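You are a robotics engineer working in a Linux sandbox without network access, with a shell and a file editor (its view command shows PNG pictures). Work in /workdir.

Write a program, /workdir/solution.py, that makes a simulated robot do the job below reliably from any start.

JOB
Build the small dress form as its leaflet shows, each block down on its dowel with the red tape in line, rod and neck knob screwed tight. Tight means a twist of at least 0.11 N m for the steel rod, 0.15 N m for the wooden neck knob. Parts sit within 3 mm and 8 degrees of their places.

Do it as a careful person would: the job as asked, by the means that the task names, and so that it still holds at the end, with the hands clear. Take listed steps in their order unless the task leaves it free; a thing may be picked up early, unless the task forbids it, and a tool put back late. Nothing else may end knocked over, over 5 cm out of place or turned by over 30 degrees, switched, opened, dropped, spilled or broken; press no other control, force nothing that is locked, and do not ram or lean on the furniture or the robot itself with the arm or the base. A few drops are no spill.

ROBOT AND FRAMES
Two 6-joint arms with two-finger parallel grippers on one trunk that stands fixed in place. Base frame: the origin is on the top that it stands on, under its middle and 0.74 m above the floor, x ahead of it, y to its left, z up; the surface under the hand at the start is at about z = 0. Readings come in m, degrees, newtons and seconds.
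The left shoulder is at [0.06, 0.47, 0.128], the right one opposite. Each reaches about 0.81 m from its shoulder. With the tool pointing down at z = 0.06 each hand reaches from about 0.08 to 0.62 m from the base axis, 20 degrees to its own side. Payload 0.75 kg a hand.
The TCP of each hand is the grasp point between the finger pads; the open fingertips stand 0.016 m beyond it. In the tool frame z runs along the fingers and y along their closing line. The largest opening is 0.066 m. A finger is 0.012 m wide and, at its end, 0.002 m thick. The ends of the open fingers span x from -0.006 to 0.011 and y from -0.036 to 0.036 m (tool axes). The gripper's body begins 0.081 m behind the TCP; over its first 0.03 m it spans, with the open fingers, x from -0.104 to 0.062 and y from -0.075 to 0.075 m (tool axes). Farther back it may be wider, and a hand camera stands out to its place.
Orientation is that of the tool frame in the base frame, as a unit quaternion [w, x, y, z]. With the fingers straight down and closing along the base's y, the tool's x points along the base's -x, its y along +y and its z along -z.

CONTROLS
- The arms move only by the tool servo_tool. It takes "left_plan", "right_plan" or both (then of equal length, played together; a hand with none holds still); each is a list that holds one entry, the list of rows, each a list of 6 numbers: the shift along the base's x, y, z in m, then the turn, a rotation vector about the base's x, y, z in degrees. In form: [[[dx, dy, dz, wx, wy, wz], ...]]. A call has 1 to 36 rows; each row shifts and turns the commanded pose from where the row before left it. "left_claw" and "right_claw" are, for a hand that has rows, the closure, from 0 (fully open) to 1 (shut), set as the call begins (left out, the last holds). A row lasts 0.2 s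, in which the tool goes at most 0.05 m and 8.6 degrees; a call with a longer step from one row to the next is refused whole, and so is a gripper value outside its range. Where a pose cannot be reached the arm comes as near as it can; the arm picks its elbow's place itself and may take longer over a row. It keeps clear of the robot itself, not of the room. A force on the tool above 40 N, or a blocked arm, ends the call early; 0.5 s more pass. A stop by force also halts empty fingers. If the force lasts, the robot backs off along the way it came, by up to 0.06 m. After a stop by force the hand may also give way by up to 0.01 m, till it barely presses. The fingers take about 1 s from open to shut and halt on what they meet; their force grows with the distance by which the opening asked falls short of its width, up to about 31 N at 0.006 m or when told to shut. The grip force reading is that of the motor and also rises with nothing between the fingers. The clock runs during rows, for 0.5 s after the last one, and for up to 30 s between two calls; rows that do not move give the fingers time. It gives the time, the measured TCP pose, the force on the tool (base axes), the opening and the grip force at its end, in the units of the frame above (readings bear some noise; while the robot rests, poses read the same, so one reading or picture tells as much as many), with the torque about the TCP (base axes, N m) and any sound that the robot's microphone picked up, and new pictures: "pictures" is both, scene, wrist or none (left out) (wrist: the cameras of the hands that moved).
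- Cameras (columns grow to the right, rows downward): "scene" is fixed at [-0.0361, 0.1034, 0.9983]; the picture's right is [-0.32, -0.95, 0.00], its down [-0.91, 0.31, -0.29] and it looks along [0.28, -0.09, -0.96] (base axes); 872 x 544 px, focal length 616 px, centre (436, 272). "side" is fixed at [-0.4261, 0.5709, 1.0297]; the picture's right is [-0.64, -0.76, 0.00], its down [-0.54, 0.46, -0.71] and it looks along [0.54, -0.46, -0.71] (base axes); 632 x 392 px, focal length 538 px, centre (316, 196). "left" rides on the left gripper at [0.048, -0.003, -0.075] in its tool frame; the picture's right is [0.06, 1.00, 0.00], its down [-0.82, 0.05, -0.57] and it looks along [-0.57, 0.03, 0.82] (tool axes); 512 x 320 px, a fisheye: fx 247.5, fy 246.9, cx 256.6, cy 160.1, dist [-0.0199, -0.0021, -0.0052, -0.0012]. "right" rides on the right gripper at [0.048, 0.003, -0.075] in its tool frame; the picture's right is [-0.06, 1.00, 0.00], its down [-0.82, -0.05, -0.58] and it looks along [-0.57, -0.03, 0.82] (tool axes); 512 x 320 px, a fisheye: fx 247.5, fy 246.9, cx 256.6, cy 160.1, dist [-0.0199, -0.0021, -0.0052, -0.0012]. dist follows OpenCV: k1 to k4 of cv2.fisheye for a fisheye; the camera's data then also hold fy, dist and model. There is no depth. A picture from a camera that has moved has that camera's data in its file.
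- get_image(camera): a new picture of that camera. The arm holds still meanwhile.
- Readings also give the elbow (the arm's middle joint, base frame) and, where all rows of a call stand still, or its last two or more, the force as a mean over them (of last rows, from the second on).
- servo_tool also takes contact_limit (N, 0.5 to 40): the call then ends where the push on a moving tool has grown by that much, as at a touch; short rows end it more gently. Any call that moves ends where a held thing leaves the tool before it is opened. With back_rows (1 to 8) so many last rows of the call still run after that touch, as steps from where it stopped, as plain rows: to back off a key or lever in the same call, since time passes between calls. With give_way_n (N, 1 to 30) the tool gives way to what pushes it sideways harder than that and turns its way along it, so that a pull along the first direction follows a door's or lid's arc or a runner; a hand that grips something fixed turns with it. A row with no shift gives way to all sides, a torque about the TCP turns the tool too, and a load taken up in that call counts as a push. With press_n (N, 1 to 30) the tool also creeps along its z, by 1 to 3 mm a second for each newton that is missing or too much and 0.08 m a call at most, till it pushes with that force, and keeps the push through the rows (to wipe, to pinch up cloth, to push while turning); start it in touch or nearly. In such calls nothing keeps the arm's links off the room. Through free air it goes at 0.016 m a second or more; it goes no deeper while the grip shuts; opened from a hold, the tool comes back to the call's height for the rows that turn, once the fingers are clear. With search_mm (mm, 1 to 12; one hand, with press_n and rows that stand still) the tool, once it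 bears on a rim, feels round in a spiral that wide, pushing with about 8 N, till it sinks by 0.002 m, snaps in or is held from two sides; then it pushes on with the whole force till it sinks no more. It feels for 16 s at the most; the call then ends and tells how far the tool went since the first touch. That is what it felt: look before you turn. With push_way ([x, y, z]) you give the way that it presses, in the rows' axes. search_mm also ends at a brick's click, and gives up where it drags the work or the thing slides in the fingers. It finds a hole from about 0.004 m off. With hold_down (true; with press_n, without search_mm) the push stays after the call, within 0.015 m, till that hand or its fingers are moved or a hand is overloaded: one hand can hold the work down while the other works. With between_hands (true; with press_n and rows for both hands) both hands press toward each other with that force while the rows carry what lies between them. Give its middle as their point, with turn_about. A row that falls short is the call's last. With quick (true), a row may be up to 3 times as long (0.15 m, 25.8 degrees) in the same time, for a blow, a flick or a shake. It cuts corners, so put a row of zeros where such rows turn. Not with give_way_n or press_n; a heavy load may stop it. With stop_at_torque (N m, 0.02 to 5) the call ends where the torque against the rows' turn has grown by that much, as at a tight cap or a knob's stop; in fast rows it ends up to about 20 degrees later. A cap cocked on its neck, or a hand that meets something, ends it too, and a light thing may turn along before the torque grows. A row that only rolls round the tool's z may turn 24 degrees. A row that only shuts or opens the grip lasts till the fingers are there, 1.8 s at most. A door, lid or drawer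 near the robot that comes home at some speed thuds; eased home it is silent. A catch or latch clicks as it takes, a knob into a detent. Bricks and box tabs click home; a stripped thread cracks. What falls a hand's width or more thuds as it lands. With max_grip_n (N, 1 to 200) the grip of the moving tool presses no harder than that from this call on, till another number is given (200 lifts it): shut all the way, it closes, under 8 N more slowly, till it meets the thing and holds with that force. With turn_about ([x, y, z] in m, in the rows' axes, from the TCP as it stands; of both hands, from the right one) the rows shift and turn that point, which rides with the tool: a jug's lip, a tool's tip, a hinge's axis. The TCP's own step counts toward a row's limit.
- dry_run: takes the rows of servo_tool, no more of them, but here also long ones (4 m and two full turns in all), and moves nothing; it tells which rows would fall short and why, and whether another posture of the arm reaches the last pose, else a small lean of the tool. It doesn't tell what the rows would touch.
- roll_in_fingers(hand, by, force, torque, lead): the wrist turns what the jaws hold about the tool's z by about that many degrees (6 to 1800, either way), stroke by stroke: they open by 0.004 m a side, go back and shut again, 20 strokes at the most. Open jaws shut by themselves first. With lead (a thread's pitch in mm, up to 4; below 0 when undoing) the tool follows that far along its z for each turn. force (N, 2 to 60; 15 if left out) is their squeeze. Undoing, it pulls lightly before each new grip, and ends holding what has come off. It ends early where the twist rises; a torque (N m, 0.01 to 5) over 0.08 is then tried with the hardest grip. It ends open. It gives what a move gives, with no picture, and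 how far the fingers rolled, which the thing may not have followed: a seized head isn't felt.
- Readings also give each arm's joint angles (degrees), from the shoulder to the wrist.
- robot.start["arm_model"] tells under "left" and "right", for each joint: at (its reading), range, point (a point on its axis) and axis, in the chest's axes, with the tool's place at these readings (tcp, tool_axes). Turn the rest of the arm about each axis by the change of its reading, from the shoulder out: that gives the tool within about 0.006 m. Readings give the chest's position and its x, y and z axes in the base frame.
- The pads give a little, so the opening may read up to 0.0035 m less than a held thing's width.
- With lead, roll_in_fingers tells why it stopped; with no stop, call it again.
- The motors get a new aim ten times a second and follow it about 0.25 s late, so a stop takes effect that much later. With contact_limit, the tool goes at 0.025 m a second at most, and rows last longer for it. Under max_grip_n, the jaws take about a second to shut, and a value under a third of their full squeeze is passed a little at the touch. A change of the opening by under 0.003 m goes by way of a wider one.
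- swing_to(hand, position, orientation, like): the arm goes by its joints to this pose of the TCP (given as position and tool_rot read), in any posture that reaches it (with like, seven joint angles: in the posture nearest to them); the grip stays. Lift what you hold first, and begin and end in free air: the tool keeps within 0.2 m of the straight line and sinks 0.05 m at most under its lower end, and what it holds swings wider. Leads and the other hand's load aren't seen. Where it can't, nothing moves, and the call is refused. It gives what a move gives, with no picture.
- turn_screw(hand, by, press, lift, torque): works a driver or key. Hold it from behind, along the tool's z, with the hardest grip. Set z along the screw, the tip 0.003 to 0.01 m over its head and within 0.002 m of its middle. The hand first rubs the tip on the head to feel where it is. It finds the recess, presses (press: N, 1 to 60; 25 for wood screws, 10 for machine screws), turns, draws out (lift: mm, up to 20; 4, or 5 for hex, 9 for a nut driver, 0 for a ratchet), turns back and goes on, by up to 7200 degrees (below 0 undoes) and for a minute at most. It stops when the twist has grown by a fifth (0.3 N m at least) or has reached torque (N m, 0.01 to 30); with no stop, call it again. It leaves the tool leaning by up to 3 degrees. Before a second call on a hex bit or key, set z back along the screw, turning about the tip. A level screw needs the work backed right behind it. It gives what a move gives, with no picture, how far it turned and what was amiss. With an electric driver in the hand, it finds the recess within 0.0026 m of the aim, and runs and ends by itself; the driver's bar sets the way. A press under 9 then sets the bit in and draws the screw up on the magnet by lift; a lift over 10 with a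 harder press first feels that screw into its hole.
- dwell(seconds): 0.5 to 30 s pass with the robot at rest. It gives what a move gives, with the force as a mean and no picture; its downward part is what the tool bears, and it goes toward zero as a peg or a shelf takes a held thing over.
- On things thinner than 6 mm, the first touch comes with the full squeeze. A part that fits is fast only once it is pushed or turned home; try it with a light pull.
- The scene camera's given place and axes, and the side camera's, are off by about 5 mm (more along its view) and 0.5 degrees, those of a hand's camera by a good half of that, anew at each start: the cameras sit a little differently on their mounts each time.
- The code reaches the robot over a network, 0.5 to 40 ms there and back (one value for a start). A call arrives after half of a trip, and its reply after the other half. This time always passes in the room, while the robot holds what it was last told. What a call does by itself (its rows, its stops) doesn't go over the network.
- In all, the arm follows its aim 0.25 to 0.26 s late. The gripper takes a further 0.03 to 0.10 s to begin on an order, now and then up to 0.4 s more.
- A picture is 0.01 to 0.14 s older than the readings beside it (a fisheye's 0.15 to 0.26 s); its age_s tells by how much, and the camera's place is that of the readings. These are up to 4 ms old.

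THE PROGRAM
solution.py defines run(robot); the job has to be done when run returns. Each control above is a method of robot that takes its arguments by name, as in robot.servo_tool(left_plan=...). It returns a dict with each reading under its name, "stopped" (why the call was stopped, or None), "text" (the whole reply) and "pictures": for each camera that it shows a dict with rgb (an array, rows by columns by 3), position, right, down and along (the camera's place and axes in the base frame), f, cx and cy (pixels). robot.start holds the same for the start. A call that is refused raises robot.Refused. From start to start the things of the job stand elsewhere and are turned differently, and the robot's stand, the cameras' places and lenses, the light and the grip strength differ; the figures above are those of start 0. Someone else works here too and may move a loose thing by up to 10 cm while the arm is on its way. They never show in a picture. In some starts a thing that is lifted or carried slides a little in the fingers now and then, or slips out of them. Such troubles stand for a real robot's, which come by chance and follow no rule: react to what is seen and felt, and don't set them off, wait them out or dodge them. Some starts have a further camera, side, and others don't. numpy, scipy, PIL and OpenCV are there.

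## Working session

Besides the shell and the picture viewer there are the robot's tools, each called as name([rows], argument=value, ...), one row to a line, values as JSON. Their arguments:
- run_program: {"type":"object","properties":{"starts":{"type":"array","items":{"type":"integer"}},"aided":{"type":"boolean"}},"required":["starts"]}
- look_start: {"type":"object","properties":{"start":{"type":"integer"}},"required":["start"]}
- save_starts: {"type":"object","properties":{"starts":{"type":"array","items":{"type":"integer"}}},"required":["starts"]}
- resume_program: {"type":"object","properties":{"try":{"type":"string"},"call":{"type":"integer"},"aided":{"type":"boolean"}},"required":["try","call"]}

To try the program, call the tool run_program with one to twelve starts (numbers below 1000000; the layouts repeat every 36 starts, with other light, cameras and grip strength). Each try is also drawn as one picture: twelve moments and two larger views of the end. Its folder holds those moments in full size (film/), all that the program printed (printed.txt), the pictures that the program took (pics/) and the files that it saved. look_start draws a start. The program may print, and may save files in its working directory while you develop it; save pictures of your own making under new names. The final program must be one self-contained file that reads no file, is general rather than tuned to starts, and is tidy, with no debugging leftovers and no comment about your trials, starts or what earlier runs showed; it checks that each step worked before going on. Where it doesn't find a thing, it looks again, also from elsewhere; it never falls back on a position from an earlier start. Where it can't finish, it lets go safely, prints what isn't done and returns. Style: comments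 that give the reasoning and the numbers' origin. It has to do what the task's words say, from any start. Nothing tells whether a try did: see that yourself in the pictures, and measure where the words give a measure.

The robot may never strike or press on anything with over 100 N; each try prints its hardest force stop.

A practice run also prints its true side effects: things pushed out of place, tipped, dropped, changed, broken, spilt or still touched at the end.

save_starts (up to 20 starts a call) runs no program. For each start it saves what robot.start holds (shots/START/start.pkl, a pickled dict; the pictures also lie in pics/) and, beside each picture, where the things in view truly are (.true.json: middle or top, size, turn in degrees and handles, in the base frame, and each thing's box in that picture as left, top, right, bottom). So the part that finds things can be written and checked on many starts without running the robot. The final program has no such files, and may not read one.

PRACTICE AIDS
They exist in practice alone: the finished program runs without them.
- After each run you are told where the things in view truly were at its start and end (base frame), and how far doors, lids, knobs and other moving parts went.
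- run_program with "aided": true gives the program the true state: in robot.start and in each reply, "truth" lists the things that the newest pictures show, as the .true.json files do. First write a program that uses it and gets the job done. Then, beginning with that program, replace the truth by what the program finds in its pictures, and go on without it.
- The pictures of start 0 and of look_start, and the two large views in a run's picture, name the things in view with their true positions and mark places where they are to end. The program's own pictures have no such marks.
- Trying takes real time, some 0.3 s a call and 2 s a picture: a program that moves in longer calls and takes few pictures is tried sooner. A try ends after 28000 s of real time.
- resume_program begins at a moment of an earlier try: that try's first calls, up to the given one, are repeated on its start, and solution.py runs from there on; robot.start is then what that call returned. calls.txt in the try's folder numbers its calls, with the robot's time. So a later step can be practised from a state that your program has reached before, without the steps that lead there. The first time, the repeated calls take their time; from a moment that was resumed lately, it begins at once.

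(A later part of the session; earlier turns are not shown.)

run_program(starts=[36,37,39,44,45,46,47,50], aided=true)

```text
start 36: the program ran to its end; ended at 1426 s after 837 calls; force stops 0; side effects: none; picture: runs/022_start36/film.png
truly, at the start (base frame, m): dress form foot middle [0.28, -0.038, 0.017], turned 119.0 degrees; turned wooden riser middle [0.219, -0.362, 0.016], turned 57.0 degrees; hip block middle [0.376, 0.145, 0.035], turned -84.0 degrees; high hip block middle [0.13, 0.154, 0.02], turned 83.0 degrees; waist block middle [0.23, 0.251, 0.034], turned 48.0 degrees; bust block middle [0.347, 0.303, 0.039], turned -58.0 degrees; shoulder block middle [0.289, 0.143, 0.031], turned -87.0 degrees; neck piece middle [0.157, -0.251, 0.009], turned 31.0 degrees; steel rod middle [0.361, -0.317, 0.149], turned 87.0 degrees; wooden neck knob middle [0.283, -0.364, 0.015], turned -55.0 degrees; block board middle [0.29, 0.205, 0.006], turned -90.0 degrees; dress form leaflet middle [0.525, -0.045, 0.133], turned -90.0 degrees; stem board middle [0.294, -0.264, 0.012], turned -93.0 degrees; green t-shirt middle [0.533, 0.304, 0.029], its own corners (two of the hem, then the upper outer ends) [[0.552, 0.352, 0.002], [0.547, 0.286, 0.001], [0.553, 0.218, 0.001], [0.495, 0.369, 0.001]], the middle of its top edge [0.518, 0.249, 0.022], 20% lying open; thread stand base middle [0.425, -0.045, 0.638], turned -90.0 degrees; folded brown shorts middle [0.482, 0.281, 0.627], turned -91.0 degrees
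truly, at the end (base frame, m): dress form foot middle [0.192, -0.078, 0.017], turned 109.0 degrees; turned wooden riser middle [0.192, -0.078, 0.063], turned 115.0 degrees; hip block middle [0.193, -0.077, 0.102], turned -53.0 degrees; high hip block middle [0.193, -0.077, 0.137], turned -55.0 degrees; waist block middle [0.192, -0.078, 0.171], turned -57.0 degrees; bust block middle [0.189, -0.08, 0.211], turned -59.0 degrees; shoulder block middle [0.193, -0.077, 0.255], turned 115.0 degrees; neck piece middle [0.157, -0.251, 0.009], turned 31.0 degrees; steel rod middle [0.192, -0.078, 0.159], turned -58.0 degrees; wooden neck knob middle [0.283, -0.364, 0.015], turned -55.0 degrees; stem board middle [0.293, -0.264, 0.012], turned -93.0 degrees; dress form leaflet middle [0.525, -0.045, 0.133], turned -90.0 degrees; folded brown shorts middle [0.482, 0.281, 0.627], turned -91.0 degrees; purple shorts middle [0.364, 0.584, 0.022], its own corners (two of the hem, then the upper outer ends) [[0.341, 0.528, 0.002], [0.347, 0.637, 0.001], [0.37, 0.631, 0.015], [0.392, 0.624, 0.001]], the middle of its top edge [0.349, 0.67, 0.024], 29% lying open; green t-shirt middle [0.533, 0.304, 0.029], its own corners (two of the hem, then the upper outer ends) [[0.552, 0.352, 0.002], [0.547, 0.286, 0.001], [0.553, 0.218, 0.001], [0.495, 0.369, 0.001]], the middle of its top edge [0.518, 0.249, 0.022], 20% lying open; block board middle [0.29, 0.205, 0.006], turned -90.0 degrees

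start 37: the program ran to its end; ended at 1358 s after 847 calls; force stops 0; side effects: none; picture: runs/022_start37/film.png
truly, at the start (base frame, m): dress form foot middle [0.263, 0.015, 0.017], turned 130.0 degrees; turned wooden riser middle [0.354, -0.325, 0.016], turned 139.0 degrees; hip block middle [0.376, 0.195, 0.035], turned -84.0 degrees; high hip block middle [0.25, 0.368, 0.032], turned 174.0 degrees; waist block middle [0.199, 0.249, 0.034], turned 90.0 degrees; bust block middle [0.371, 0.396, 0.034], turned 92.0 degrees; shoulder block middle [0.289, 0.193, 0.031], turned -87.0 degrees; neck piece middle [0.383, -0.19, 0.021], turned -73.0 degrees; steel rod middle [0.36, -0.265, 0.149], turned 90.0 degrees; wooden neck knob middle [0.274, -0.294, 0.027], turned 95.0 degrees; block board middle [0.29, 0.255, 0.006], turned -90.0 degrees; stem board middle [0.29, -0.215, 0.012], turned -90.0 degrees; dress form leaflet middle [0.528, 0.007, 0.133], turned -90.0 degrees; green t-shirt middle [0.532, 0.354, 0.029], its own corners (two of the hem, then the upper outer ends) [[0.552, 0.402, 0.002], [0.547, 0.336, 0.001], [0.553, 0.268, 0.001], [0.495, 0.419, 0.001]], the middle of its top edge [0.518, 0.299, 0.022], 20% lying open; thread stand base middle [0.425, 0.005, 0.638], turned -90.0 degrees; folded brown shorts middle [0.482, 0.331, 0.627], turned -91.0 degrees
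truly, at the end (base frame, m): dress form foot middle [0.2, -0.058, 0.017], turned 128.0 degrees; turned wooden riser middle [0.2, -0.058, 0.063], turned -160.0 degrees; hip block middle [0.201, -0.059, 0.102], turned -117.0 degrees; high hip block middle [0.201, -0.059, 0.137], turned -117.0 degrees; waist block middle [0.199, -0.059, 0.17], turned -118.0 degrees; bust block middle [0.197, -0.057, 0.21], turned -120.0 degrees; shoulder block middle [0.199, -0.058, 0.248], turned -117.0 degrees; neck piece middle [0.2, -0.059, 0.276], turned -162.0 degrees; steel rod middle [0.2, -0.058, 0.159], turned -49.0 degrees; wooden neck knob middle [0.2, -0.058, 0.299], turned -171.0 degrees; folded brown shorts middle [0.482, 0.331, 0.627], turned -91.0 degrees; folded teal shorts middle [0.485, 0.329, 0.643], turned -89.0 degrees; red tape gun middle [0.49, 0.662, 0.649], turned -90.0 degrees; stem board middle [0.29, -0.215, 0.012], turned -90.0 degrees; green t-shirt middle [0.532, 0.354, 0.029], its own corners (two of the hem, then the upper outer ends) [[0.552, 0.402, 0.002], [0.547, 0.336, 0.001], [0.553, 0.268, 0.001], [0.495, 0.419, 0.001]], the middle of its top edge [0.518, 0.299, 0.022], 20% lying open; purple shorts middle [0.364, 0.634, 0.022], its own corners (two of the hem, then the upper outer ends) [[0.341, 0.578, 0.002], [0.347, 0.687, 0.001], [0.37, 0.681, 0.015], [0.392, 0.674, 0.001]], the middle of its top edge [0.349, 0.72, 0.024], 29% lying open

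start 39: the program ran to its end; ended at 1464 s after 896 calls; force stops 0; side effects: none; picture: runs/022_start39/film.png
truly, at the start (base frame, m): dress form foot middle [0.254, 0.004, 0.017], turned 164.0 degrees; turned wooden riser middle [0.158, -0.114, 0.016], turned -77.0 degrees; hip block middle [0.302, 0.164, 0.035], turned 12.0 degrees; high hip block middle [0.206, 0.308, 0.032], turned -178.0 degrees; waist block middle [0.095, 0.271, 0.029], turned -5.0 degrees; bust block middle [0.322, 0.319, 0.039], turned -94.0 degrees; shoulder block middle [0.152, 0.179, 0.031], turned 176.0 degrees; neck piece middle [0.083, -0.278, 0.009], turned 140.0 degrees; steel rod middle [0.31, -0.265, 0.149], turned 90.0 degrees; wooden neck knob middle [0.119, -0.185, 0.015], turned -133.0 degrees; dress form leaflet middle [0.478, 0.016, 0.133], turned -92.0 degrees; stem board middle [0.24, -0.215, 0.012], turned -90.0 degrees; block board middle [0.239, 0.256, 0.006], turned -90.0 degrees; green t-shirt middle [0.483, 0.354, 0.029], its own corners (two of the hem, then the upper outer ends) [[0.503, 0.402, 0.002], [0.497, 0.336, 0.001], [0.503, 0.268, 0.001], [0.445, 0.419, 0.001]], the middle of its top edge [0.468, 0.299, 0.022], 20% lying open; orange t-shirt middle [0.493, -0.344, 0.029], its own corners (two of the hem, then the upper outer ends) [[0.473, -0.392, 0.002], [0.479, -0.326, 0.001], [0.473, -0.258, 0.001], [0.531, -0.409, 0.001]], the middle of its top edge [0.508, -0.289, 0.022], 20% lying open; thread stand base middle [0.375, 0.005, 0.638], turned -90.0 degrees
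truly, at the end (base frame, m): dress form foot middle [0.23, -0.054, 0.017], turned 166.0 degrees; turned wooden riser middle [0.23, -0.054, 0.063], turned 22.0 degrees; hip block middle [0.229, -0.053, 0.102], turned 61.0 degrees; high hip block middle [0.229, -0.054, 0.137], turned 61.0 degrees; waist block middle [0.231, -0.055, 0.17], turned 61.0 degrees; bust block middle [0.233, -0.056, 0.21], turned 60.0 degrees; shoulder block middle [0.231, -0.055, 0.248], turned 59.0 degrees; neck piece middle [0.23, -0.054, 0.276], turned -116.0 degrees; steel rod middle [0.23, -0.054, 0.159], turned -61.0 degrees; wooden neck knob middle [0.23, -0.054, 0.299], turned 52.0 degrees; dress form leaflet middle [0.479, 0.016, 0.133], turned -92.0 degrees; stem board middle [0.24, -0.215, 0.012], turned -90.0 degrees; green t-shirt middle [0.483, 0.354, 0.029], its own corners (two of the hem, then the upper outer ends) [[0.503, 0.402, 0.002], [0.497, 0.336, 0.001], [0.503, 0.268, 0.001], [0.445, 0.419, 0.001]], the middle of its top edge [0.468, 0.299, 0.022], 20% lying open; thread stand base middle [0.375, 0.005, 0.638], turned -90.0 degrees; purple shorts middle [0.315, 0.634, 0.022], its own corners (two of the hem, then the upper outer ends) [[0.292, 0.578, 0.002], [0.297, 0.687, 0.001], [0.32, 0.681, 0.015], [0.342, 0.673, 0.001]], the middle of its top edge [0.299, 0.72, 0.024], 29% lying open; block board middle [0.239, 0.256, 0.006], turned -90.0 degrees

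start 44: the program ran to its end; ended at 1020 s after 570 calls; force stops 1, the hardest at 40 N; side effects: none; picture: runs/022_start44/film.png
truly, at the start (base frame, m): dress form foot middle [0.192, -0.075, 0.017], turned -122.0 degrees; turned wooden riser middle [0.337, -0.227, 0.028], turned 88.0 degrees; hip block middle [0.314, 0.142, 0.035], turned -87.0 degrees; high hip block middle [0.175, 0.347, 0.028], turned 149.0 degrees; waist block middle [0.135, 0.236, 0.034], turned -16.0 degrees; bust block middle [0.346, 0.344, 0.034], turned -89.0 degrees; shoulder block middle [0.164, 0.079, 0.028], turned -168.0 degrees; neck piece middle [0.213, -0.33, 0.021], turned 107.0 degrees; steel rod middle [0.31, -0.315, 0.149], turned 90.0 degrees; wooden neck knob middle [0.074, -0.242, 0.015], turned -2.0 degrees; block board middle [0.231, 0.206, 0.006], turned -93.0 degrees; dress form leaflet middle [0.483, -0.041, 0.133], turned -91.0 degrees; stem board middle [0.24, -0.265, 0.012], turned -90.0 degrees; green t-shirt middle [0.483, 0.304, 0.029], its own corners (two of the hem, then the upper outer ends) [[0.503, 0.352, 0.002], [0.497, 0.286, 0.001], [0.503, 0.218, 0.001], [0.445, 0.369, 0.001]], the middle of its top edge [0.468, 0.249, 0.022], 20% lying open; orange t-shirt middle [0.493, -0.394, 0.029], its own corners (two of the hem, then the upper outer ends) [[0.473, -0.442, 0.002], [0.479, -0.376, 0.001], [0.473, -0.308, 0.001], [0.531, -0.459, 0.001]], the middle of its top edge [0.508, -0.339, 0.022], 20% lying open; folded blue t-shirt middle [0.455, -0.366, 0.63], turned -91.0 degrees
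truly, at the end (base frame, m): dress form foot middle [0.106, -0.028, 0.017], turned 140.0 degrees; turned wooden riser middle [0.106, -0.027, 0.063], turned -4.0 degrees; hip block middle [0.314, 0.142, 0.035], turned -87.0 degrees; high hip block middle [0.175, 0.347, 0.028], turned 149.0 degrees; waist block middle [0.135, 0.236, 0.034], turned -16.0 degrees; bust block middle [0.346, 0.344, 0.034], turned -89.0 degrees; shoulder block middle [0.164, 0.079, 0.028], turned -168.0 degrees; neck piece middle [0.213, -0.33, 0.021], turned 107.0 degrees; steel rod middle [0.106, -0.028, 0.159], turned -142.0 degrees; wooden neck knob middle [0.074, -0.242, 0.015], turned -2.0 degrees; folded blue t-shirt middle [0.455, -0.366, 0.63], turned -91.0 degrees; orange t-shirt middle [0.493, -0.394, 0.029], its own corners (two of the hem, then the upper outer ends) [[0.473, -0.442, 0.002], [0.479, -0.376, 0.001], [0.473, -0.308, 0.001], [0.531, -0.459, 0.001]], the middle of its top edge [0.508, -0.339, 0.022], 20% lying open; green t-shirt middle [0.483, 0.304, 0.029], its own corners (two of the hem, then the upper outer ends) [[0.503, 0.352, 0.002], [0.497, 0.286, 0.001], [0.503, 0.218, 0.001], [0.445, 0.369, 0.001]], the middle of its top edge [0.468, 0.249, 0.022], 20% lying open; purple shorts middle [0.315, 0.584, 0.022], its own corners (two of the hem, then the upper outer ends) [[0.292, 0.528, 0.002], [0.297, 0.637, 0.001], [0.32, 0.631, 0.015], [0.342, 0.623, 0.001]], the middle of its top edge [0.299, 0.67, 0.024], 29% lying open; stem board middle [0.24, -0.265, 0.012], turned -90.0 degrees

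start 45: the program ran to its end; ended at 1513 s after 879 calls; force stops 0; side effects: none; picture: runs/022_start45/film.png
truly, at the start (base frame, m): dress form foot middle [0.172, -0.137, 0.017], turned -90.0 degrees; turned wooden riser middle [0.269, -0.402, 0.028], turned -35.0 degrees; hip block middle [0.324, 0.06, 0.035], turned -84.0 degrees; high hip block middle [0.096, 0.114, 0.028], turned 136.0 degrees; waist block middle [0.326, -0.065, 0.022], turned -92.0 degrees; bust block middle [0.33, 0.197, 0.039], turned -81.0 degrees; shoulder block middle [0.214, 0.145, 0.031], turned -77.0 degrees; neck piece middle [0.055, -0.223, 0.009], turned 175.0 degrees; steel rod middle [0.326, -0.393, 0.149], turned 89.0 degrees; wooden neck knob middle [0.313, -0.144, 0.015], turned 125.0 degrees; purple shorts middle [0.314, 0.484, 0.022], its own corners (two of the hem, then the upper outer ends) [[0.291, 0.428, 0.002], [0.297, 0.537, 0.001], [0.32, 0.531, 0.015], [0.342, 0.524, 0.001]], the middle of its top edge [0.299, 0.57, 0.024], 29% lying open; stem board middle [0.257, -0.341, 0.012], turned -91.0 degrees; dress form leaflet middle [0.475, -0.145, 0.133], turned -90.0 degrees; red tape gun middle [0.44, 0.512, 0.649], turned -90.0 degrees; thread stand base middle [0.375, -0.145, 0.638], turned -90.0 degrees; green t-shirt middle [0.483, 0.204, 0.029], its own corners (two of the hem, then the upper outer ends) [[0.503, 0.252, 0.002], [0.497, 0.186, 0.001], [0.503, 0.118, 0.001], [0.445, 0.269, 0.001]], the middle of its top edge [0.468, 0.149, 0.022], 20% lying open
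truly, at the end (base frame, m): dress form foot middle [0.173, -0.142, 0.017], turned -98.0 degrees; turned wooden riser middle [0.173, -0.141, 0.063], turned 150.0 degrees; hip block middle [0.174, -0.142, 0.102], turned -103.0 degrees; high hip block middle [0.174, -0.143, 0.137], turned -104.0 degrees; waist block middle [0.172, -0.142, 0.17], turned -102.0 degrees; bust block middle [0.17, -0.141, 0.21], turned -106.0 degrees; shoulder block middle [0.172, -0.142, 0.248], turned -104.0 degrees; neck piece middle [0.173, -0.142, 0.276], turned -127.0 degrees; steel rod middle [0.173, -0.142, 0.159], turned -53.0 degrees; wooden neck knob middle [0.173, -0.142, 0.299], turned -148.0 degrees; red tape gun middle [0.44, 0.512, 0.649], turned -90.0 degrees; purple shorts middle [0.314, 0.484, 0.022], its own corners (two of the hem, then the upper outer ends) [[0.291, 0.428, 0.002], [0.297, 0.537, 0.001], [0.32, 0.531, 0.015], [0.342, 0.524, 0.001]], the middle of its top edge [0.299, 0.57, 0.024], 29% lying open; dress form leaflet middle [0.475, -0.145, 0.133], turned -90.0 degrees; stem board middle [0.257, -0.341, 0.012], turned -91.0 degrees; thread stand base middle [0.375, -0.145, 0.638], turned -90.0 degrees; folded brown shorts middle [0.432, 0.181, 0.627], turned -91.0 degrees

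start 46: the program ran to its end; ended at 1381 s after 797 calls; force stops 0; side effects: none; picture: runs/022_start46/film.png
truly, at the start (base frame, m): dress form foot middle [0.254, -0.004, 0.017], turned -4.0 degrees; turned wooden riser middle [0.089, -0.293, 0.016], turned 147.0 degrees; hip block middle [0.326, 0.195, 0.035], turned -84.0 degrees; high hip block middle [0.231, 0.28, 0.032], turned -83.0 degrees; waist block middle [0.105, 0.261, 0.03], turned 156.0 degrees; bust block middle [0.323, 0.317, 0.039], turned -94.0 degrees; shoulder block middle [0.201, 0.126, 0.029], turned 154.0 degrees; neck piece middle [0.261, -0.116, 0.009], turned -10.0 degrees; steel rod middle [0.31, -0.265, 0.149], turned 90.0 degrees; wooden neck knob middle [0.232, -0.283, 0.027], turned 104.0 degrees; dress form leaflet middle [0.475, 0.005, 0.133], turned -90.0 degrees; block board middle [0.24, 0.255, 0.006], turned -90.0 degrees; stem board middle [0.24, -0.215, 0.012], turned -90.0 degrees; green t-shirt middle [0.482, 0.354, 0.029], its own corners (two of the hem, then the upper outer ends) [[0.502, 0.402, 0.002], [0.497, 0.336, 0.001], [0.503, 0.268, 0.001], [0.445, 0.419, 0.001]], the middle of its top edge [0.468, 0.299, 0.022], 20% lying open; orange t-shirt middle [0.493, -0.343, 0.029], its own corners (two of the hem, then the upper outer ends) [[0.474, -0.391, 0.002], [0.479, -0.326, 0.001], [0.473, -0.258, 0.001], [0.531, -0.409, 0.001]], the middle of its top edge [0.508, -0.289, 0.022], 20% lying open
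truly, at the end (base frame, m): dress form foot middle [0.197, -0.061, 0.017], turned -9.0 degrees; turned wooden riser middle [0.197, -0.062, 0.063], turned 109.0 degrees; hip block middle [0.196, -0.061, 0.102], turned 53.0 degrees; high hip block middle [0.196, -0.061, 0.137], turned 54.0 degrees; waist block middle [0.197, -0.062, 0.171], turned 51.0 degrees; bust block middle [0.2, -0.064, 0.211], turned 51.0 degrees; shoulder block middle [0.198, -0.062, 0.248], turned 53.0 degrees; neck piece middle [0.323, -0.082, 0.009], turned -7.0 degrees; steel rod middle [0.197, -0.061, 0.159], turned -47.0 degrees; wooden neck knob middle [0.231, -0.283, 0.027], turned 104.0 degrees; green t-shirt middle [0.482, 0.354, 0.029], its own corners (two of the hem, then the upper outer ends) [[0.502, 0.402, 0.002], [0.497, 0.336, 0.001], [0.503, 0.268, 0.001], [0.445, 0.419, 0.001]], the middle of its top edge [0.468, 0.299, 0.022], 20% lying open; orange t-shirt middle [0.493, -0.343, 0.029], its own corners (two of the hem, then the upper outer ends) [[0.474, -0.391, 0.002], [0.479, -0.326, 0.001], [0.473, -0.258, 0.001], [0.531, -0.409, 0.001]], the middle of its top edge [0.508, -0.289, 0.022], 20% lying open; purple shorts middle [0.314, 0.634, 0.022], its own corners (two of the hem, then the upper outer ends) [[0.291, 0.578, 0.002], [0.297, 0.687, 0.001], [0.32, 0.681, 0.015], [0.342, 0.674, 0.001]], the middle of its top edge [0.299, 0.72, 0.024], 29% lying open

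start 47: the program crashed; ended at 1548 s after 960 calls; force stops 0; side effects: df knob is still touched; picture: runs/022_start47/film.png
truly, at the start (base frame, m): dress form foot middle [0.17, -0.008, 0.017], turned 60.0 degrees; turned wooden riser middle [0.323, -0.028, 0.016], turned -77.0 degrees; hip block middle [0.326, 0.195, 0.035], turned -84.0 degrees; high hip block middle [0.226, 0.223, 0.032], turned 130.0 degrees; waist block middle [0.323, 0.096, 0.022], turned -86.0 degrees; bust block middle [0.332, 0.405, 0.027], turned -169.0 degrees; shoulder block middle [0.075, 0.229, 0.019], turned -43.0 degrees; neck piece middle [0.103, -0.129, 0.009], turned -9.0 degrees; steel rod middle [0.31, -0.265, 0.149], turned 90.0 degrees; wooden neck knob middle [0.077, -0.19, 0.015], turned 27.0 degrees; dress form leaflet middle [0.475, 0.005, 0.133], turned -90.0 degrees; block board middle [0.24, 0.255, 0.006], turned -90.0 degrees; stem board middle [0.24, -0.215, 0.012], turned -90.0 degrees; green t-shirt middle [0.483, 0.354, 0.029], its own corners (two of the hem, then the upper outer ends) [[0.503, 0.402, 0.002], [0.497, 0.336, 0.001], [0.503, 0.268, 0.001], [0.445, 0.419, 0.001]], the middle of its top edge [0.468, 0.299, 0.022], 20% lying open; thread stand base middle [0.375, 0.005, 0.638], turned -90.0 degrees; orange t-shirt middle [0.493, -0.344, 0.029], its own corners (two of the hem, then the upper outer ends) [[0.473, -0.392, 0.002], [0.479, -0.326, 0.001], [0.473, -0.258, 0.001], [0.531, -0.409, 0.001]], the middle of its top edge [0.508, -0.289, 0.022], 20% lying open
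truly, at the end (base frame, m): dress form foot middle [0.168, -0.048, 0.017], turned 65.0 degrees; turned wooden riser middle [0.168, -0.048, 0.063], turned -50.0 degrees; hip block middle [0.169, -0.049, 0.102], turned -139.0 degrees; high hip block middle [0.169, -0.048, 0.137], turned -140.0 degrees; waist block middle [0.168, -0.047, 0.171], turned -142.0 degrees; bust block middle [0.166, -0.045, 0.211], turned -142.0 degrees; shoulder block middle [0.167, -0.047, 0.248], turned -140.0 degrees; neck piece middle [0.168, -0.048, 0.276], turned 13.0 degrees; steel rod middle [0.168, -0.048, 0.159], turned -47.0 degrees; wooden neck knob middle [0.168, -0.048, 0.3], turned -155.0 degrees; stem board middle [0.24, -0.215, 0.012], turned -90.0 degrees; green t-shirt middle [0.483, 0.354, 0.029], its own corners (two of the hem, then the upper outer ends) [[0.503, 0.402, 0.002], [0.497, 0.336, 0.001], [0.503, 0.268, 0.001], [0.445, 0.419, 0.001]], the middle of its top edge [0.468, 0.299, 0.022], 20% lying open; dress form leaflet middle [0.475, 0.005, 0.133], turned -90.0 degrees; purple shorts middle [0.315, 0.634, 0.022], its own corners (two of the hem, then the upper outer ends) [[0.292, 0.578, 0.002], [0.297, 0.687, 0.001], [0.32, 0.681, 0.015], [0.342, 0.673, 0.001]], the middle of its top edge [0.299, 0.72, 0.024], 29% lying open; thread stand base middle [0.375, 0.005, 0.638], turned -90.0 degrees; block board middle [0.241, 0.254, 0.006], turned -90.0 degrees

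start 50: the program crashed; ended at 1648 s after 983 calls; force stops 0; side effects: none; picture: runs/022_start50/film.png
truly, at the start (base frame, m): dress form foot middle [0.29, -0.073, 0.017], turned 104.0 degrees; turned wooden riser middle [0.106, -0.184, 0.016], turned -161.0 degrees; hip block middle [0.293, 0.091, 0.035], turned -99.0 degrees; high hip block middle [0.318, 0.366, 0.026], turned 73.0 degrees; waist block middle [0.141, 0.136, 0.028], turned -10.0 degrees; bust block middle [0.374, 0.252, 0.039], turned -94.0 degrees; shoulder block middle [0.181, 0.239, 0.031], turned -12.0 degrees; neck piece middle [0.174, -0.22, 0.009], turned 53.0 degrees; steel rod middle [0.36, -0.315, 0.149], turned 90.0 degrees; wooden neck knob middle [0.17, -0.35, 0.015], turned 58.0 degrees; block board middle [0.29, 0.205, 0.006], turned -90.0 degrees; stem board middle [0.29, -0.265, 0.012], turned -90.0 degrees; dress form leaflet middle [0.525, -0.045, 0.133], turned -90.0 degrees; green t-shirt middle [0.533, 0.304, 0.029], its own corners (two of the hem, then the upper outer ends) [[0.553, 0.352, 0.002], [0.547, 0.286, 0.001], [0.553, 0.218, 0.001], [0.495, 0.369, 0.001]], the middle of its top edge [0.518, 0.249, 0.022], 20% lying open; orange t-shirt middle [0.543, -0.394, 0.029], its own corners (two of the hem, then the upper outer ends) [[0.523, -0.442, 0.002], [0.529, -0.376, 0.001], [0.523, -0.308, 0.001], [0.581, -0.459, 0.001]], the middle of its top edge [0.558, -0.339, 0.022], 20% lying open; thread stand base middle [0.425, -0.045, 0.638], turned -90.0 degrees
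truly, at the end (base frame, m): dress form foot middle [0.275, -0.101, 0.017], turned 102.0 degrees; turned wooden riser middle [0.275, -0.1, 0.063], turned -65.0 degrees; hip block middle [0.273, -0.101, 0.102], turned 83.0 degrees; high hip block middle [0.273, -0.101, 0.137], turned 83.0 degrees; waist block middle [0.275, -0.101, 0.171], turned 84.0 degrees; bust block middle [0.277, -0.102, 0.211], turned 82.0 degrees; shoulder block middle [0.275, -0.101, 0.248], turned 84.0 degrees; neck piece middle [0.274, -0.101, 0.276], turned 177.0 degrees; steel rod middle [0.275, -0.101, 0.159], turned -60.0 degrees; wooden neck knob middle [0.275, -0.101, 0.304], turned -177.0 degrees; dress form leaflet middle [0.525, -0.045, 0.133], turned -90.0 degrees; stem board middle [0.29, -0.265, 0.012], turned -90.0 degrees; purple shorts middle [0.365, 0.584, 0.022], its own corners (two of the hem, then the upper outer ends) [[0.342, 0.528, 0.002], [0.347, 0.637, 0.001], [0.37, 0.631, 0.015], [0.392, 0.623, 0.001]], the middle of its top edge [0.349, 0.67, 0.024], 29% lying open; thread stand base middle [0.425, -0.045, 0.638], turned -90.0 degrees; green t-shirt middle [0.533, 0.304, 0.029], its own corners (two of the hem, then the upper outer ends) [[0.553, 0.352, 0.002], [0.547, 0.286, 0.001], [0.553, 0.218, 0.001], [0.495, 0.369, 0.001]], the middle of its top edge [0.518, 0.249, 0.022], 20% lying open; block board middle [0.29, 0.205, 0.006], turned -90.0 degrees
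```

```bash
cd /workdir; cat v/m1.txt; for s in 36 37 39 44 45 46 47 50; do echo "=== $s"; grep -h "attempt\|^   \[\|Error\|Hopeless\|WATCH\|tightened" runs/022_start$s/out.txt | grep -v "torque\|twist" | cut -c1-170; tail -1 runs/022_start$s/out.txt | cut -c1-150; done; grep -h "^   \[" runs/022_start37/out.txt | head -2
```

```text
2   RL R LL [thread high hip block: no hand can get hold of the high hip block where it is] LL L L R RL 30s 3547
4   RL R LL LL L LL L R RL 40s 4060
5  R R R LL LL LL L LL R R 35s 3871
6  R R R L LL L L LL R RR 36s 3817
7  R R R LL LL L LL L R RR 40s 3870
12  R R R LL LL LL L L R R 29s 3810
16  R RL R LL LL LR L L L RL 37s 4002
Traceback (most recent call last):
  File "/workdir/tools/t_plan.py", line 44, in <module>
    B=make(n%36,n)
  File "/workdir/tools/t_plan.py", line 29, in make
    lf=np.array(T['dress form leaflet']['centre'])
                ~^^^^^^^^^^^^^^^^^^^^^^
KeyError: 'dress form leaflet'
=== 36
foot, attempt 1: the foot is not where it was expected
The rod is tightened with 0.28 N m.
   [391] servo_tool: stopped in row 9 (left hand): the held thing left the tool; the commanded pose is now the measured one ['stopped in row 9 (left hand): the held thing
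hip block, attempt 1: the left arm stopped: stopped in row 9 (left hand): the held thing left the tool; the commanded pose is now the measured one
shoulder block, attempt 1: the shoulder block stays 8 mm above its seat
shoulder block, attempt 2: no hand can get at the shoulder block
shoulder block, attempt 3: no hand can get at the shoulder block
shoulder block, attempt 4: no hand can get at the shoulder block
shoulder block, attempt 5: no hand can get at the shoulder block
shoulder block, attempt 6: no hand can get at the shoulder block
    raise Hopeless('six attempts failed')
ph.Hopeless: six attempts failed
ph.Hopeless: six attempts failed
=== 37
The rod is tightened with 0.27 N m.
== fit_knob neck knob call 847 sim 1358 real 2537 cpu 96 rss 236
=== 39
The rod is tightened with 0.26 N m.
== fit_knob neck knob call 896 sim 1464 real 2660 cpu 103 rss 244
=== 44
The rod is tightened with 0.16 N m.
   [286] servo_tool: stopped in row 5 (right hand): the held thing left the tool; the commanded pose is now the measured one ['stopped in row 5 (right hand): the held thi
riser, attempt 1: the right arm stopped: stopped in row 5 (right hand): the held thing left the tool; the commanded pose is now the measured one
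   [373] servo_tool: stopped in row 19 (left hand): the force on the tool passed its limit at 40 N (the readings are from after the stop); the commanded pose is now the m
riser, attempt 2: the left arm stopped: stopped in row 19 (left hand): the force on the tool passed its limit at 40 N (the readings are from after the stop); the commande
   [374] servo_tool: stopped in row 15 (left hand): the held thing left the tool; the commanded pose is now the measured one ['stopped in row 15 (left hand): the held thi
    raise Hopeless(f'the {part.name} is nowhere to be seen')
ph.Hopeless: the riser is nowhere to be seen
ph.Hopeless: the riser is nowhere to be seen
=== 45
The rod is tightened with 0.17 N m.
== fit_knob neck knob call 879 sim 1513 real 2752 cpu 127 rss 249
=== 46
The rod is tightened with 0.34 N m.
   [343] servo_tool: stopped in row 10 (left hand): the held thing left the tool; the commanded pose is now the measured one ['stopped in row 10 (left hand): the held thi
hip block, attempt 1: the left arm stopped: stopped in row 10 (left hand): the held thing left the tool; the commanded pose is now the measured one
hip block, attempt 2: the hip block does not go onto the rod
neck piece, attempt 1: no hand can get hold of the neck piece where it is
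neck piece, attempt 2: no hand can get hold of the neck piece where it is
neck piece, attempt 3: no hand can get hold of the neck piece where it is
neck piece, attempt 4: no hand can get hold of the neck piece where it is
neck piece, attempt 5: no hand can get hold of the neck piece where it is
neck piece, attempt 6: no hand can get hold of the neck piece where it is
    raise Hopeless('six attempts failed')
ph.Hopeless: six attempts failed
ph.Hopeless: six attempts failed
=== 47
The rod is tightened with 0.22 N m.
bust block, attempt 1: the bust block does not sit in the fingers as it should
bust block, attempt 2: the bust block stays 8 mm above its seat
WATCHDOG
WATCHDOG
=== 50
The rod is tightened with 0.17 N m.
riser, attempt 1: the riser does not sit in the fingers as it should
hip block, attempt 1: the hip block does not sit in the fingers as it should
high hip block, attempt 1: the high hip block does not sit in the fingers as it should
WATCHDOG
WATCHDOG
   [816] servo_tool: stopped in row 7 (right hand): the torque grew by the amount asked; the commanded pose is now the measured one ['stopped in row 7 (right hand): the torque grew by the amount asked; the commanded pose is now the measured one']
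   [831] servo_tool: stopped in row 3 (right hand): the torque grew by the amount asked; the commanded pose is now the measured one ['stopped in row 3 (right hand): the torque grew by the amount asked; the commanded pose is now the measured one']
```

```bash
cd /workdir; for s in 37 39 45 47; do echo "=== $s"; sed -n '/== thread neck/,$p' runs/022_start$s/out.txt | grep "stroke\|down\|track\|hold" | sed 's/  */ /g' | cut -c1-190 | awk '/track/{t=$0;next}{print $0 " |" substr(t,7,22); t=""}' | tail -13; done
```

```text
=== 37
 hold neck knob [0.58, 0.58, 0.58, 0.23, 0.25] [-0.6 0.5 0.2 -0.6 0.4 0. ] vs truth [ 1. -1.3 -0.5] yaw -0 tilt 1/0 |
 down sunk 5.8 [ 1.9 0.3 310.8] q6 -143.0 [1.3, 4.0, 2.6] [-0.01, 0.13, -0.01] 0.0267 true [0. 0.] z 0.291 yaw -139.0 tilt 0 rod -47.0 foot 130.0 0 |
 stroke 622 False [ 0.2 0.2 304.2] q6 159.0 [-1.0, -1.3, 0.6] [-0.07, 0.13, 0.04] 0.0263 true [0. 1.] z 0.289 yaw -37.0 tilt 0 rod -47.0 foot 130.0 0 | 0.51 [1.8 0.7 1.1 0. 
 stroke 941 False [ -0.1 0.3 302.9] q6 159.0 [-0.6, -2.5, 0.3] [-0.02, 0.17, 0.06] 0.0266 true [-1. 0.] z 0.288 yaw 4.0 tilt 0 rod -47.0 foot 130.0 0 | 0.49 [ 0.2 -0. 0.2 0.
 stroke 1260 False [ 0. 0.7 302.9] q6 159.0 [-0.2, 1.2, -0.6] [-0.06, 0.24, 0.09] 0.0261 true [-1. 0.] z 0.287 yaw 46.0 tilt 0 rod -47.0 foot 130.0 0 | 0.49 [-0. -0.1 0.1 0.
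 stroke 1580 False [ -0.4 1. 301.2] q6 159.0 [0.6, -0.2, 0.2] [0.0, 0.06, 0.05] 0.0265 true [-1. 0.] z 0.286 yaw 84.0 tilt 0 rod -47.0 foot 130.0 0 | 0.52 [ 0. -0. -0. 0. 
 stroke 1899 False [ -0.3 0.3 301.8] q6 160.0 [-0.1, 1.4, 2.8] [-0.06, 0.23, 0.1] 0.0269 true [-1. 0.] z 0.286 yaw 125.0 tilt 0 rod -47.0 foot 130.0 0 | 0.51 [0.1 0.1 0.2 0. 
 stroke 2100 False [ 0.5 -1.8 302.7] q6 40.0 [0.0, -3.3, -4.3] [0.26, 0.23, 0.08] 0.0262 true [0. 0.] z 0.285 yaw -74.0 tilt 0 rod -49.0 foot 128.0 0 | 0.51 [ 0. -0. 0.2 0. 
 stroke 2134 False [ -0.1 0.1 302.9] q6 -126.0 [0.7, 3.2, -0.2] [0.03, 0.12, 0.1] 0.0265 true [0. 0.] z 0.285 yaw -109.0 tilt 0 rod -49.0 foot 128.0 0 | 0.46 [ 1.1 -1.9 0. 0.
 stroke 2168 False [ -0.2 -0.3 305.3] q6 -125.0 [0.8, -1.8, -3.6] [0.21, 0.0, 0.22] 0.0263 true [ 0. -1.] z 0.285 yaw -144.0 tilt 0 rod -49.0 foot 128.0 0 | 0.49 [ 0.2 0.1 0.1 0.
 stroke 2187 True [ 0.3 0.4 304.6] q6 -141.0 [0.1, 1.2, 3.4] [-0.11, 0.06, -0.22] 0.0261 true [0. 0.] z 0.285 yaw -162.0 tilt 0 rod -48.0 foot 128.0 0 | 0.49 [-0.2 0. 0.2 0. 
 stroke 2189 True [ 0.1 -0.2 304. ] q6 -157.0 [0.3, 1.6, 2.2] [0.01, 0.07, -0.2] 0.0268 true [0. 0.] z 0.285 yaw -165.0 tilt 0 rod -49.0 foot 128.0 0 | 0.51 [-0. 0.2 -0.3 0.
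 stroke 2194 True [ 0.1 -0.2 304.1] q6 -154.0 [0.8, 2.4, 2.1] [0.0, 0.06, -0.16] 0.0266 true [0. 0.] z 0.285 yaw -171.0 tilt 0 rod -49.0 foot 128.0 0 | 0.5 [-0. -0.2 -0.1 0.
=== 39
 hold neck knob [0.71, 0.71, 0.71, 0.25, 0.28] [ 1.4 -1. -1. -0.7 0.6 -0.1] vs truth [ 0. -0.8 -0.6] yaw 0 tilt 1/1 |
 down sunk 5.9 [ -0.8 0.4 311.2] q6 -143.0 [0.9, 4.4, 2.2] [-0.22, -0.04, -0.02] 0.0268 true [0. 0.] z 0.291 yaw 64.0 tilt 0 rod -61.0 foot 167.0 0 |
 stroke 622 False [ 0.1 0.3 303.8] q6 159.0 [-1.1, -3.4, 0.1] [0.09, -0.09, 0.04] 0.0262 true [0. 0.] z 0.289 yaw 164.0 tilt 0 rod -61.0 foot 167.0 0 | 0.61 [-1.2 0.3 0.3 0.
 stroke 942 False [ -0.6 -0.9 303.9] q6 159.0 [0.7, 1.4, 0.2] [0.1, 0.01, 0.07] 0.0267 true [ 0. -1.] z 0.288 yaw -156.0 tilt 0 rod -61.0 foot 167.0 0 | 0.58 [ 0.2 -0.1 0.2 0
 stroke 1261 False [ 0.4 0.3 304.1] q6 159.0 [-1.9, -5.1, -0.4] [0.06, -0.02, 0.03] 0.0266 true [0. 0.] z 0.287 yaw -115.0 tilt 0 rod -61.0 foot 166.0 0 | 0.6 [ 0. -0. 0.1 0. -
 stroke 1580 False [ 0.1 -1.1 302. ] q6 159.0 [0.0, 3.4, -1.6] [-0.09, 0.06, 0.06] 0.0262 true [0. 0.] z 0.287 yaw -75.0 tilt 0 rod -61.0 foot 166.0 0 | 0.6 [-0.2 0.1 0.2 0. 
 stroke 1900 False [ 0.2 0.3 302.6] q6 160.0 [-0.8, -0.7, 2.9] [-0.01, 0.07, 0.06] 0.0266 true [0. 0.] z 0.286 yaw -36.0 tilt 0 rod -61.0 foot 166.0 0 | 0.59 [ 0.2 -0.1 0.3 0
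 stroke 2099 False [ 0.4 0.2 304.1] q6 39.0 [-1.6, -3.7, 0.4] [0.12, 0.18, 0.1] 0.0269 true [0. 0.] z 0.285 yaw 125.0 tilt 0 rod -61.0 foot 166.0 0 | 0.62 [-0.1 0.2 0.3 -0
 stroke 2134 False [ 0.5 -0.2 304.1] q6 -125.0 [1.3, 1.5, -0.8] [0.02, 0.01, 0.08] 0.0264 true [0. 0.] z 0.285 yaw 90.0 tilt 0 rod -61.0 foot 166.0 0 | 0.61 [ 0.1 -0. 0.1 0.
 stroke 2168 False [ 0.6 0.4 302.7] q6 -126.0 [0.0, -0.8, -0.2] [0.22, 0.02, 0.18] 0.0261 true [0. 0.] z 0.285 yaw 58.0 tilt 0 rod -61.0 foot 166.0 0 | 0.6 [ 0.3 -0.1 -0. -0
 stroke 2176 True [ 0.1 0.3 304.4] q6 -151.0 [0.7, 3.2, 6.3] [-0.14, 0.1, -0.18] 0.0263 true [1. 0.] z 0.285 yaw 52.0 tilt 0 rod -61.0 foot 166.0 0 | 0.6 [-0. -0. -0.2 -0.
 stroke 2184 True [ 0.2 0.1 305.9] q6 -151.0 [-0.2, 3.7, 6.5] [-0.14, 0.05, -0.2] 0.0263 true [1. 0.] z 0.285 yaw 52.0 tilt 0 rod -61.0 foot 166.0 0 | 0.61 [ 0.1 0. 0.3 0. 
 stroke 2194 True [ -0.3 -0.3 304.8] q6 -150.0 [1.1, 2.5, 5.9] [-0.08, 0.08, -0.18] 0.0262 true [1. 0.] z 0.285 yaw 52.0 tilt 0 rod -61.0 foot 166.0 0 | 0.58 [ 0.1 0.1 -0.1 0
=== 45
 hold neck knob [0.52, 0.4, 0.53, 0.32, 0.28] [-0.2 0.5 0.2 -0.1 -0.2 0. ] vs truth [-1.2 -1.3 -1.1] yaw -0 tilt 0/2 |
 down sunk 2.8 [ 0.5 2.7 312.4] q6 -156.0 [0.8, 2.9, 2.6] [-0.05, -0.01, 0.02] 0.0268 true [1. 1.] z 0.294 yaw -129.0 tilt 2 rod -54.0 foot -98.0 0 |
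 stroke 635 False [ 0.1 -0.6 302.8] q6 159.0 [1.3, 3.0, 0.0] [0.04, -0.2, 0.05] 0.0263 true [ 0. -1.] z 0.289 yaw -39.0 tilt 0 rod -54.0 foot -98.0 0 | 0.6 [-1.2 1.3 -0.6 -0
 stroke 954 False [ -0.3 0.9 303.8] q6 160.0 [0.2, -1.7, -0.1] [0.03, 0.08, 0.09] 0.027 true [0. 0.] z 0.288 yaw 1.0 tilt 0 rod -54.0 foot -98.0 0 | 0.63 [ 0.3 0.1 0.1 -0
 stroke 1274 False [ -0.4 0.2 303.3] q6 159.0 [1.5, 4.9, -0.7] [0.05, -0.12, 0.03] 0.0261 true [ 0. -1.] z 0.287 yaw 43.0 tilt 0 rod -54.0 foot -98.0 0 | 0.62 [-0.1 0. 0.3 -0.
 stroke 1593 False [ -0.3 1.3 303.8] q6 160.0 [-1.5, -1.1, -0.2] [-0.09, 0.12, 0.07] 0.026 true [ 0. -1.] z 0.286 yaw 83.0 tilt 0 rod -54.0 foot -98.0 0 | 0.62 [-0.2 -0. 0.2 -0
 stroke 1912 False [ -0. 0.2 304.4] q6 159.0 [-0.5, 0.7, -3.7] [-0.01, -0.17, 0.05] 0.0265 true [ 0. -1.] z 0.286 yaw 124.0 tilt 0 rod -54.0 foot -98.0 0 | 0.62 [ 0. -0.2 0.1 -0
 stroke 2100 False [ -0. -0. 303.2] q6 28.0 [0.1, 1.3, -0.2] [-0.17, -0.11, 0.09] 0.0264 true [0. 0.] z 0.285 yaw -64.0 tilt 0 rod -54.0 foot -98.0 0 | 0.62 [ 0.1 0.2 0.4 -0
 stroke 2134 False [ -0.4 0.2 304.4] q6 -126.0 [-0.3, -3.0, 0.3] [0.2, 0.01, 0.11] 0.0268 true [0. 0.] z 0.285 yaw -98.0 tilt 0 rod -54.0 foot -98.0 0 | 0.6 [ 0. -0. -0.3 -0.
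 stroke 2168 False [ -0.8 0. 304.7] q6 -126.0 [0.1, -0.7, 0.5] [-0.18, 0.02, 0.2] 0.027 true [0. 0.] z 0.285 yaw -131.0 tilt 0 rod -54.0 foot -98.0 0 | 0.61 [ 0.1 -0. 0.4 -0
 stroke 2182 True [ 0.5 0.1 304.6] q6 -146.0 [0.2, 0.6, 0.6] [-0.08, -0.01, -0.22] 0.0268 true [0. 0.] z 0.285 yaw -145.0 tilt 0 rod -54.0 foot -98.0 0 | 0.61 [-0.2 -0. 0. -0.
 stroke 2184 True [ -0.2 0.4 304.5] q6 -158.0 [0.4, 0.5, 1.2] [-0.04, 0.04, -0.24] 0.0262 true [0. 0.] z 0.285 yaw -146.0 tilt 0 rod -52.0 foot -98.0 0 | 0.62 [ 0.3 -0.3 -0.2 
 stroke 2186 True [ 0.2 0.8 303.7] q6 -157.0 [1.0, 1.0, 0.1] [-0.06, 0.01, -0.27] 0.0261 true [0. 0.] z 0.285 yaw -148.0 tilt 0 rod -53.0 foot -98.0 0 | 0.62 [ 0.1 0. -0. -0.
=== 47
 hold neck knob [0.71, 0.7, 0.57, 0.31, 0.3] [ 1.7 -0.6 2.7 0.4 0.2 -0. ] vs truth [ 0.8 0.1 -1.3] yaw 0 tilt 0/1 |
 down sunk 0.6 [ -3.5 -1.7 313.6] q6 -144.0 [1.2, 6.4, 6.1] [0.04, 0.02, 0.04] 0.0263 true [-1. -2.] z 0.296 yaw 142.0 tilt 1 rod -45.0 foot 66.0 0 |
 hold neck knob [0.6, 0.55, 0.6, 0.36, 0.29] [-1.1 -1.4 0. 0.5 -0.4 0. ] vs truth [-0.7 -1.2 -0.7] yaw 0 tilt 1/0 |
 down sunk 3.5 [ -2.6 1.4 310.6] q6 -144.0 [1.3, 3.2, 2.7] [-0.07, 0.04, -0.02] 0.0263 true [0. 1.] z 0.293 yaw 142.0 tilt 1 rod -45.0 foot 66.0 0 |
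 stroke 623 False [ -0.4 -0.5 303.9] q6 159.0 [1.2, 3.6, -0.4] [0.13, -0.16, 0.07] 0.0268 true [0. 0.] z 0.289 yaw -118.0 tilt 0 rod -45.0 foot 66.0 0 | 0.55 [-1.2 1.1 -1.2 -
 stroke 943 False [ 0.1 -0.4 303.8] q6 159.0 [-1.9, -6.4, -0.3] [0.07, -0.11, 0.03] 0.0266 true [0. 0.] z 0.288 yaw -77.0 tilt 0 rod -45.0 foot 66.0 0 | 0.54 [-0.1 -0.2 0. -0
 stroke 1262 False [ -0.9 1.4 305. ] q6 159.0 [-1.9, -2.9, -4.6] [0.14, -0.02, 0.05] 0.026 true [0. 0.] z 0.287 yaw -36.0 tilt 0 rod -46.0 foot 66.0 0 | 0.54 [ 0.1 0. 0.2 -0.
 stroke 1581 False [ 0.3 -0.1 304.9] q6 159.0 [-0.6, 2.2, 0.3] [0.03, -0.18, 0.05] 0.0266 true [0. 1.] z 0.286 yaw 4.0 tilt 0 rod -46.0 foot 66.0 0 | 0.56 [-0.3 0.5 0.2 -0
 stroke 1900 False [ -0.3 -0.1 304.4] q6 159.0 [-0.1, -2.2, -3.5] [0.12, -0.22, 0.04] 0.0264 true [0. 0.] z 0.286 yaw 46.0 tilt 0 rod -46.0 foot 66.0 0 | 0.58 [-0.2 0.2 0.1 -0
 stroke 2099 False [ 0.1 1.4 303.6] q6 39.0 [-1.5, -0.3, 3.8] [-0.16, -0.1, 0.03] 0.0263 true [1. 1.] z 0.285 yaw -154.0 tilt 0 rod -47.0 foot 65.0 0 | 0.57 [-0.1 -0.1 -0. -
```

```bash
cd /workdir; for s in 36 37 39 44 45 46 47 50; do echo "=== $s $(grep '^==' runs/022_start$s/out.txt | awk '{for(i=1;i<=NF;i++) if($i=="sim") printf "%s ", $(i+1)}')"; sed -n '1,/== fit_rod/p' runs/022_start$s/out.txt | grep "swing\|down\|stroke 2[01]\|True" | sed 's/  */ /g; s/\[[^]]*\] q6.* true/true/' | cut -c1-190; done
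```

```text
=== 36 144 273 526 599 803 942 1022 1116 
 down sunk -0.7 true [-1. 0.] z 0.034 yaw -47.0 tilt 0 rod -47.0 foot 119.0 0
 down sunk 4.2 true [0. 0.] z 0.03 yaw -48.0 tilt 0 rod -48.0 foot 119.0 0
 stroke 2100 False true [-1. 0.] z 0.023 yaw 22.0 tilt 0 rod 22.0 foot 110.0 0
 swing [0.07, 0.08, 0.04, 0.09, 0.03, 0.03, 0.02, 0.07] true [0. 0.] z 0.022 yaw 22.0 tilt 0 rod 22.0 foot 110.0 0
 swing [0.09, 0.1, 0.06, 0.07, 0.1, 0.11, 0.03, 0.04] true [0. 0.] z 0.022 yaw -14.0 tilt 0 rod -14.0 foot 110.0 0
 swing [0.08, 0.03, 0.06, 0.14, 0.16, 0.06, 0.14, 0.21] true [0. 0.] z 0.022 yaw -44.0 tilt 0 rod -44.0 foot 110.0 0
 swing [0.11, 0.18, 0.21, 0.24, 0.39, 0.29, 0.3, 0.28] true [0. 0.] z 0.022 yaw -58.0 tilt 0 rod -58.0 foot 109.0 0
=== 37 143 198 440 515 597 710 827 907 973 1092 1358 
 down sunk 0.3 true [-2. 1.] z 0.034 yaw -45.0 tilt 1 rod -45.0 foot 132.0 0
 down sunk 3.9 true [-1. 0.] z 0.03 yaw -45.0 tilt 0 rod -45.0 foot 132.0 0
 stroke 2099 False true [ 0. -1.] z 0.023 yaw 22.0 tilt 0 rod 22.0 foot 130.0 0
 swing [-0.0, 0.04, 0.02, 0.08, 0.05, 0.01, 0.07, 0.03] true [0. 0.] z 0.022 yaw 21.0 tilt 0 rod 21.0 foot 130.0 0
 swing [0.02, 0.08, 0.09, 0.13, 0.08, 0.06, 0.11, 0.11] true [0. 0.] z 0.022 yaw -18.0 tilt 0 rod -18.0 foot 130.0 0
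 swing [0.14, 0.16, 0.22, 0.21, 0.27, 0.41, 0.34, 0.24] true [0. 0.] z 0.022 yaw -47.0 tilt 0 rod -47.0 foot 130.0 0
=== 39 144 210 444 524 661 800 879 972 1100 1224 1464 
 down sunk 3.8 true [0. 0.] z 0.03 yaw -60.0 tilt 0 rod -60.0 foot 167.0 0
 stroke 2099 False true [0. 1.] z 0.022 yaw 9.0 tilt 0 rod 9.0 foot 167.0 0
 swing [0.1, 0.09, 0.04, 0.07, 0.06, 0.06, 0.06, 0.06] true [0. 0.] z 0.022 yaw 9.0 tilt 0 rod 9.0 foot 167.0 0
 swing [0.08, 0.08, 0.08, 0.1, 0.08, 0.1, 0.06, 0.1] true [0. 0.] z 0.022 yaw -32.0 tilt 0 rod -32.0 foot 167.0 0
 swing [-0.03, 0.11, 0.14, 0.2, 0.25, 0.28, 0.34, 0.41] true [0. 0.] z 0.022 yaw -61.0 tilt 0 rod -61.0 foot 167.0 0
=== 44 146 185 447 
 down sunk -0.6 true [1. 1.] z 0.034 yaw -45.0 tilt 0 rod -45.0 foot -122.0 0
 down sunk 3.4 true [0. 0.] z 0.03 yaw -45.0 tilt 0 rod -45.0 foot -122.0 0
 stroke 2099 False true [0. 0.] z 0.022 yaw 21.0 tilt 0 rod 21.0 foot -125.0 0
 swing [0.05, 0.08, 0.04, 0.07, 0.08, 0.06, 0.08, 0.04] true [0. 0.] z 0.022 yaw 20.0 tilt 0 rod 20.0 foot -125.0 0
 swing [0.11, 0.08, 0.11, 0.09, 0.11, 0.08, 0.04, 0.08] true [0. 0.] z 0.022 yaw -19.0 tilt 0 rod -19.0 foot -125.0 0
 swing [0.12, 0.17, 0.22, 0.27, 0.26, 0.27, 0.22, 0.14] true [0. 0.] z 0.022 yaw -48.0 tilt 0 rod -48.0 foot -125.0 0
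=== 45 143 177 423 505 711 850 970 1053 1140 1259 1513 
 down sunk -0.7 true [-1. 0.] z 0.034 yaw -46.0 tilt 1 rod -46.0 foot -90.0 0
 down sunk 4.3 true [-1. 0.] z 0.03 yaw -46.0 tilt 0 rod -46.0 foot -90.0 0
 stroke 2099 False true [0. 0.] z 0.022 yaw 12.0 tilt 0 rod 12.0 foot -97.0 0
 swing [0.05, 0.05, 0.03, 0.03, 0.05, 0.04, 0.07, 0.05] true [0. 0.] z 0.022 yaw 12.0 tilt 0 rod 12.0 foot -97.0 0
 swing [0.04, 0.08, 0.08, 0.06, 0.04, 0.08, 0.07, 0.07] true [0. 0.] z 0.022 yaw -27.0 tilt 0 rod -27.0 foot -97.0 0
 swing [0.14, 0.13, 0.21, 0.24, 0.24, 0.32, 0.2, 0.14] true [0. 0.] z 0.022 yaw -53.0 tilt 0 rod -53.0 foot -97.0 0
=== 46 144 206 436 515 867 958 1072 1173 1316 
 down sunk 4.5 true [0. 0.] z 0.03 yaw -45.0 tilt 0 rod -45.0 foot -8.0 0
 stroke 2099 False true [-1. 0.] z 0.023 yaw 20.0 tilt 0 rod 20.0 foot -9.0 0
 swing [0.04, 0.06, 0.06, 0.05, 0.02, 0.08, 0.08, 0.06] true [0. 0.] z 0.022 yaw 20.0 tilt 0 rod 20.0 foot -9.0 0
 swing [0.08, 0.09, 0.09, 0.08, 0.11, 0.05, 0.07, 0.15] true [0. 0.] z 0.022 yaw -20.0 tilt 0 rod -20.0 foot -9.0 0
 swing [0.11, 0.16, 0.2, 0.21, 0.27, 0.4, 0.54, 0.4] true [0. 0.] z 0.022 yaw -47.0 tilt 0 rod -47.0 foot -9.0 0
=== 47 145 203 451 563 636 741 816 1170 1268 1348 
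 down sunk 0.5 true [3. 2.] z 0.033 yaw -45.0 tilt 1 rod -45.0 foot 66.0 0
 down sunk 3.6 true [0. 0.] z 0.03 yaw -45.0 tilt 0 rod -45.0 foot 66.0 0
 stroke 2099 False true [0. 0.] z 0.022 yaw 24.0 tilt 0 rod 24.0 foot 66.0 0
 swing [0.04, 0.06, 0.01, 0.02, 0.04, 0.05, 0.04, 0.07] true [0. 0.] z 0.022 yaw 24.0 tilt 0 rod 24.0 foot 66.0 0
 swing [0.09, 0.08, 0.11, 0.09, 0.06, 0.08, 0.1, 0.07] true [0. 0.] z 0.022 yaw -15.0 tilt 0 rod -15.0 foot 66.0 0
 swing [0.04, 0.16, 0.19, 0.23, 0.27, 0.27, 0.32, 0.22] true [0. 0.] z 0.022 yaw -45.0 tilt 0 rod -45.0 foot 66.0 0
=== 50 144 212 450 610 814 1024 1129 1325 1398 1503 
 down sunk 4.2 true [0. 0.] z 0.03 yaw -60.0 tilt 0 rod -60.0 foot 105.0 0
 stroke 2099 False true [-1. -1.] z 0.023 yaw 11.0 tilt 0 rod 11.0 foot 103.0 0
 swing [0.07, 0.04, 0.09, 0.04, 0.02, 0.07, 0.07, 0.05] true [0. 0.] z 0.022 yaw 11.0 tilt 0 rod 11.0 foot 103.0 0
 swing [0.06, 0.07, 0.08, 0.1, 0.08, 0.11, 0.07, 0.09] true [0. 0.] z 0.022 yaw -29.0 tilt 0 rod -29.0 foot 103.0 0
 swing [0.07, 0.13, 0.12, 0.05, 0.18, 0.2, 0.22, 0.29] true [0. 0.] z 0.022 yaw -59.0 tilt 0 rod -59.0 foot 103.0 0
```

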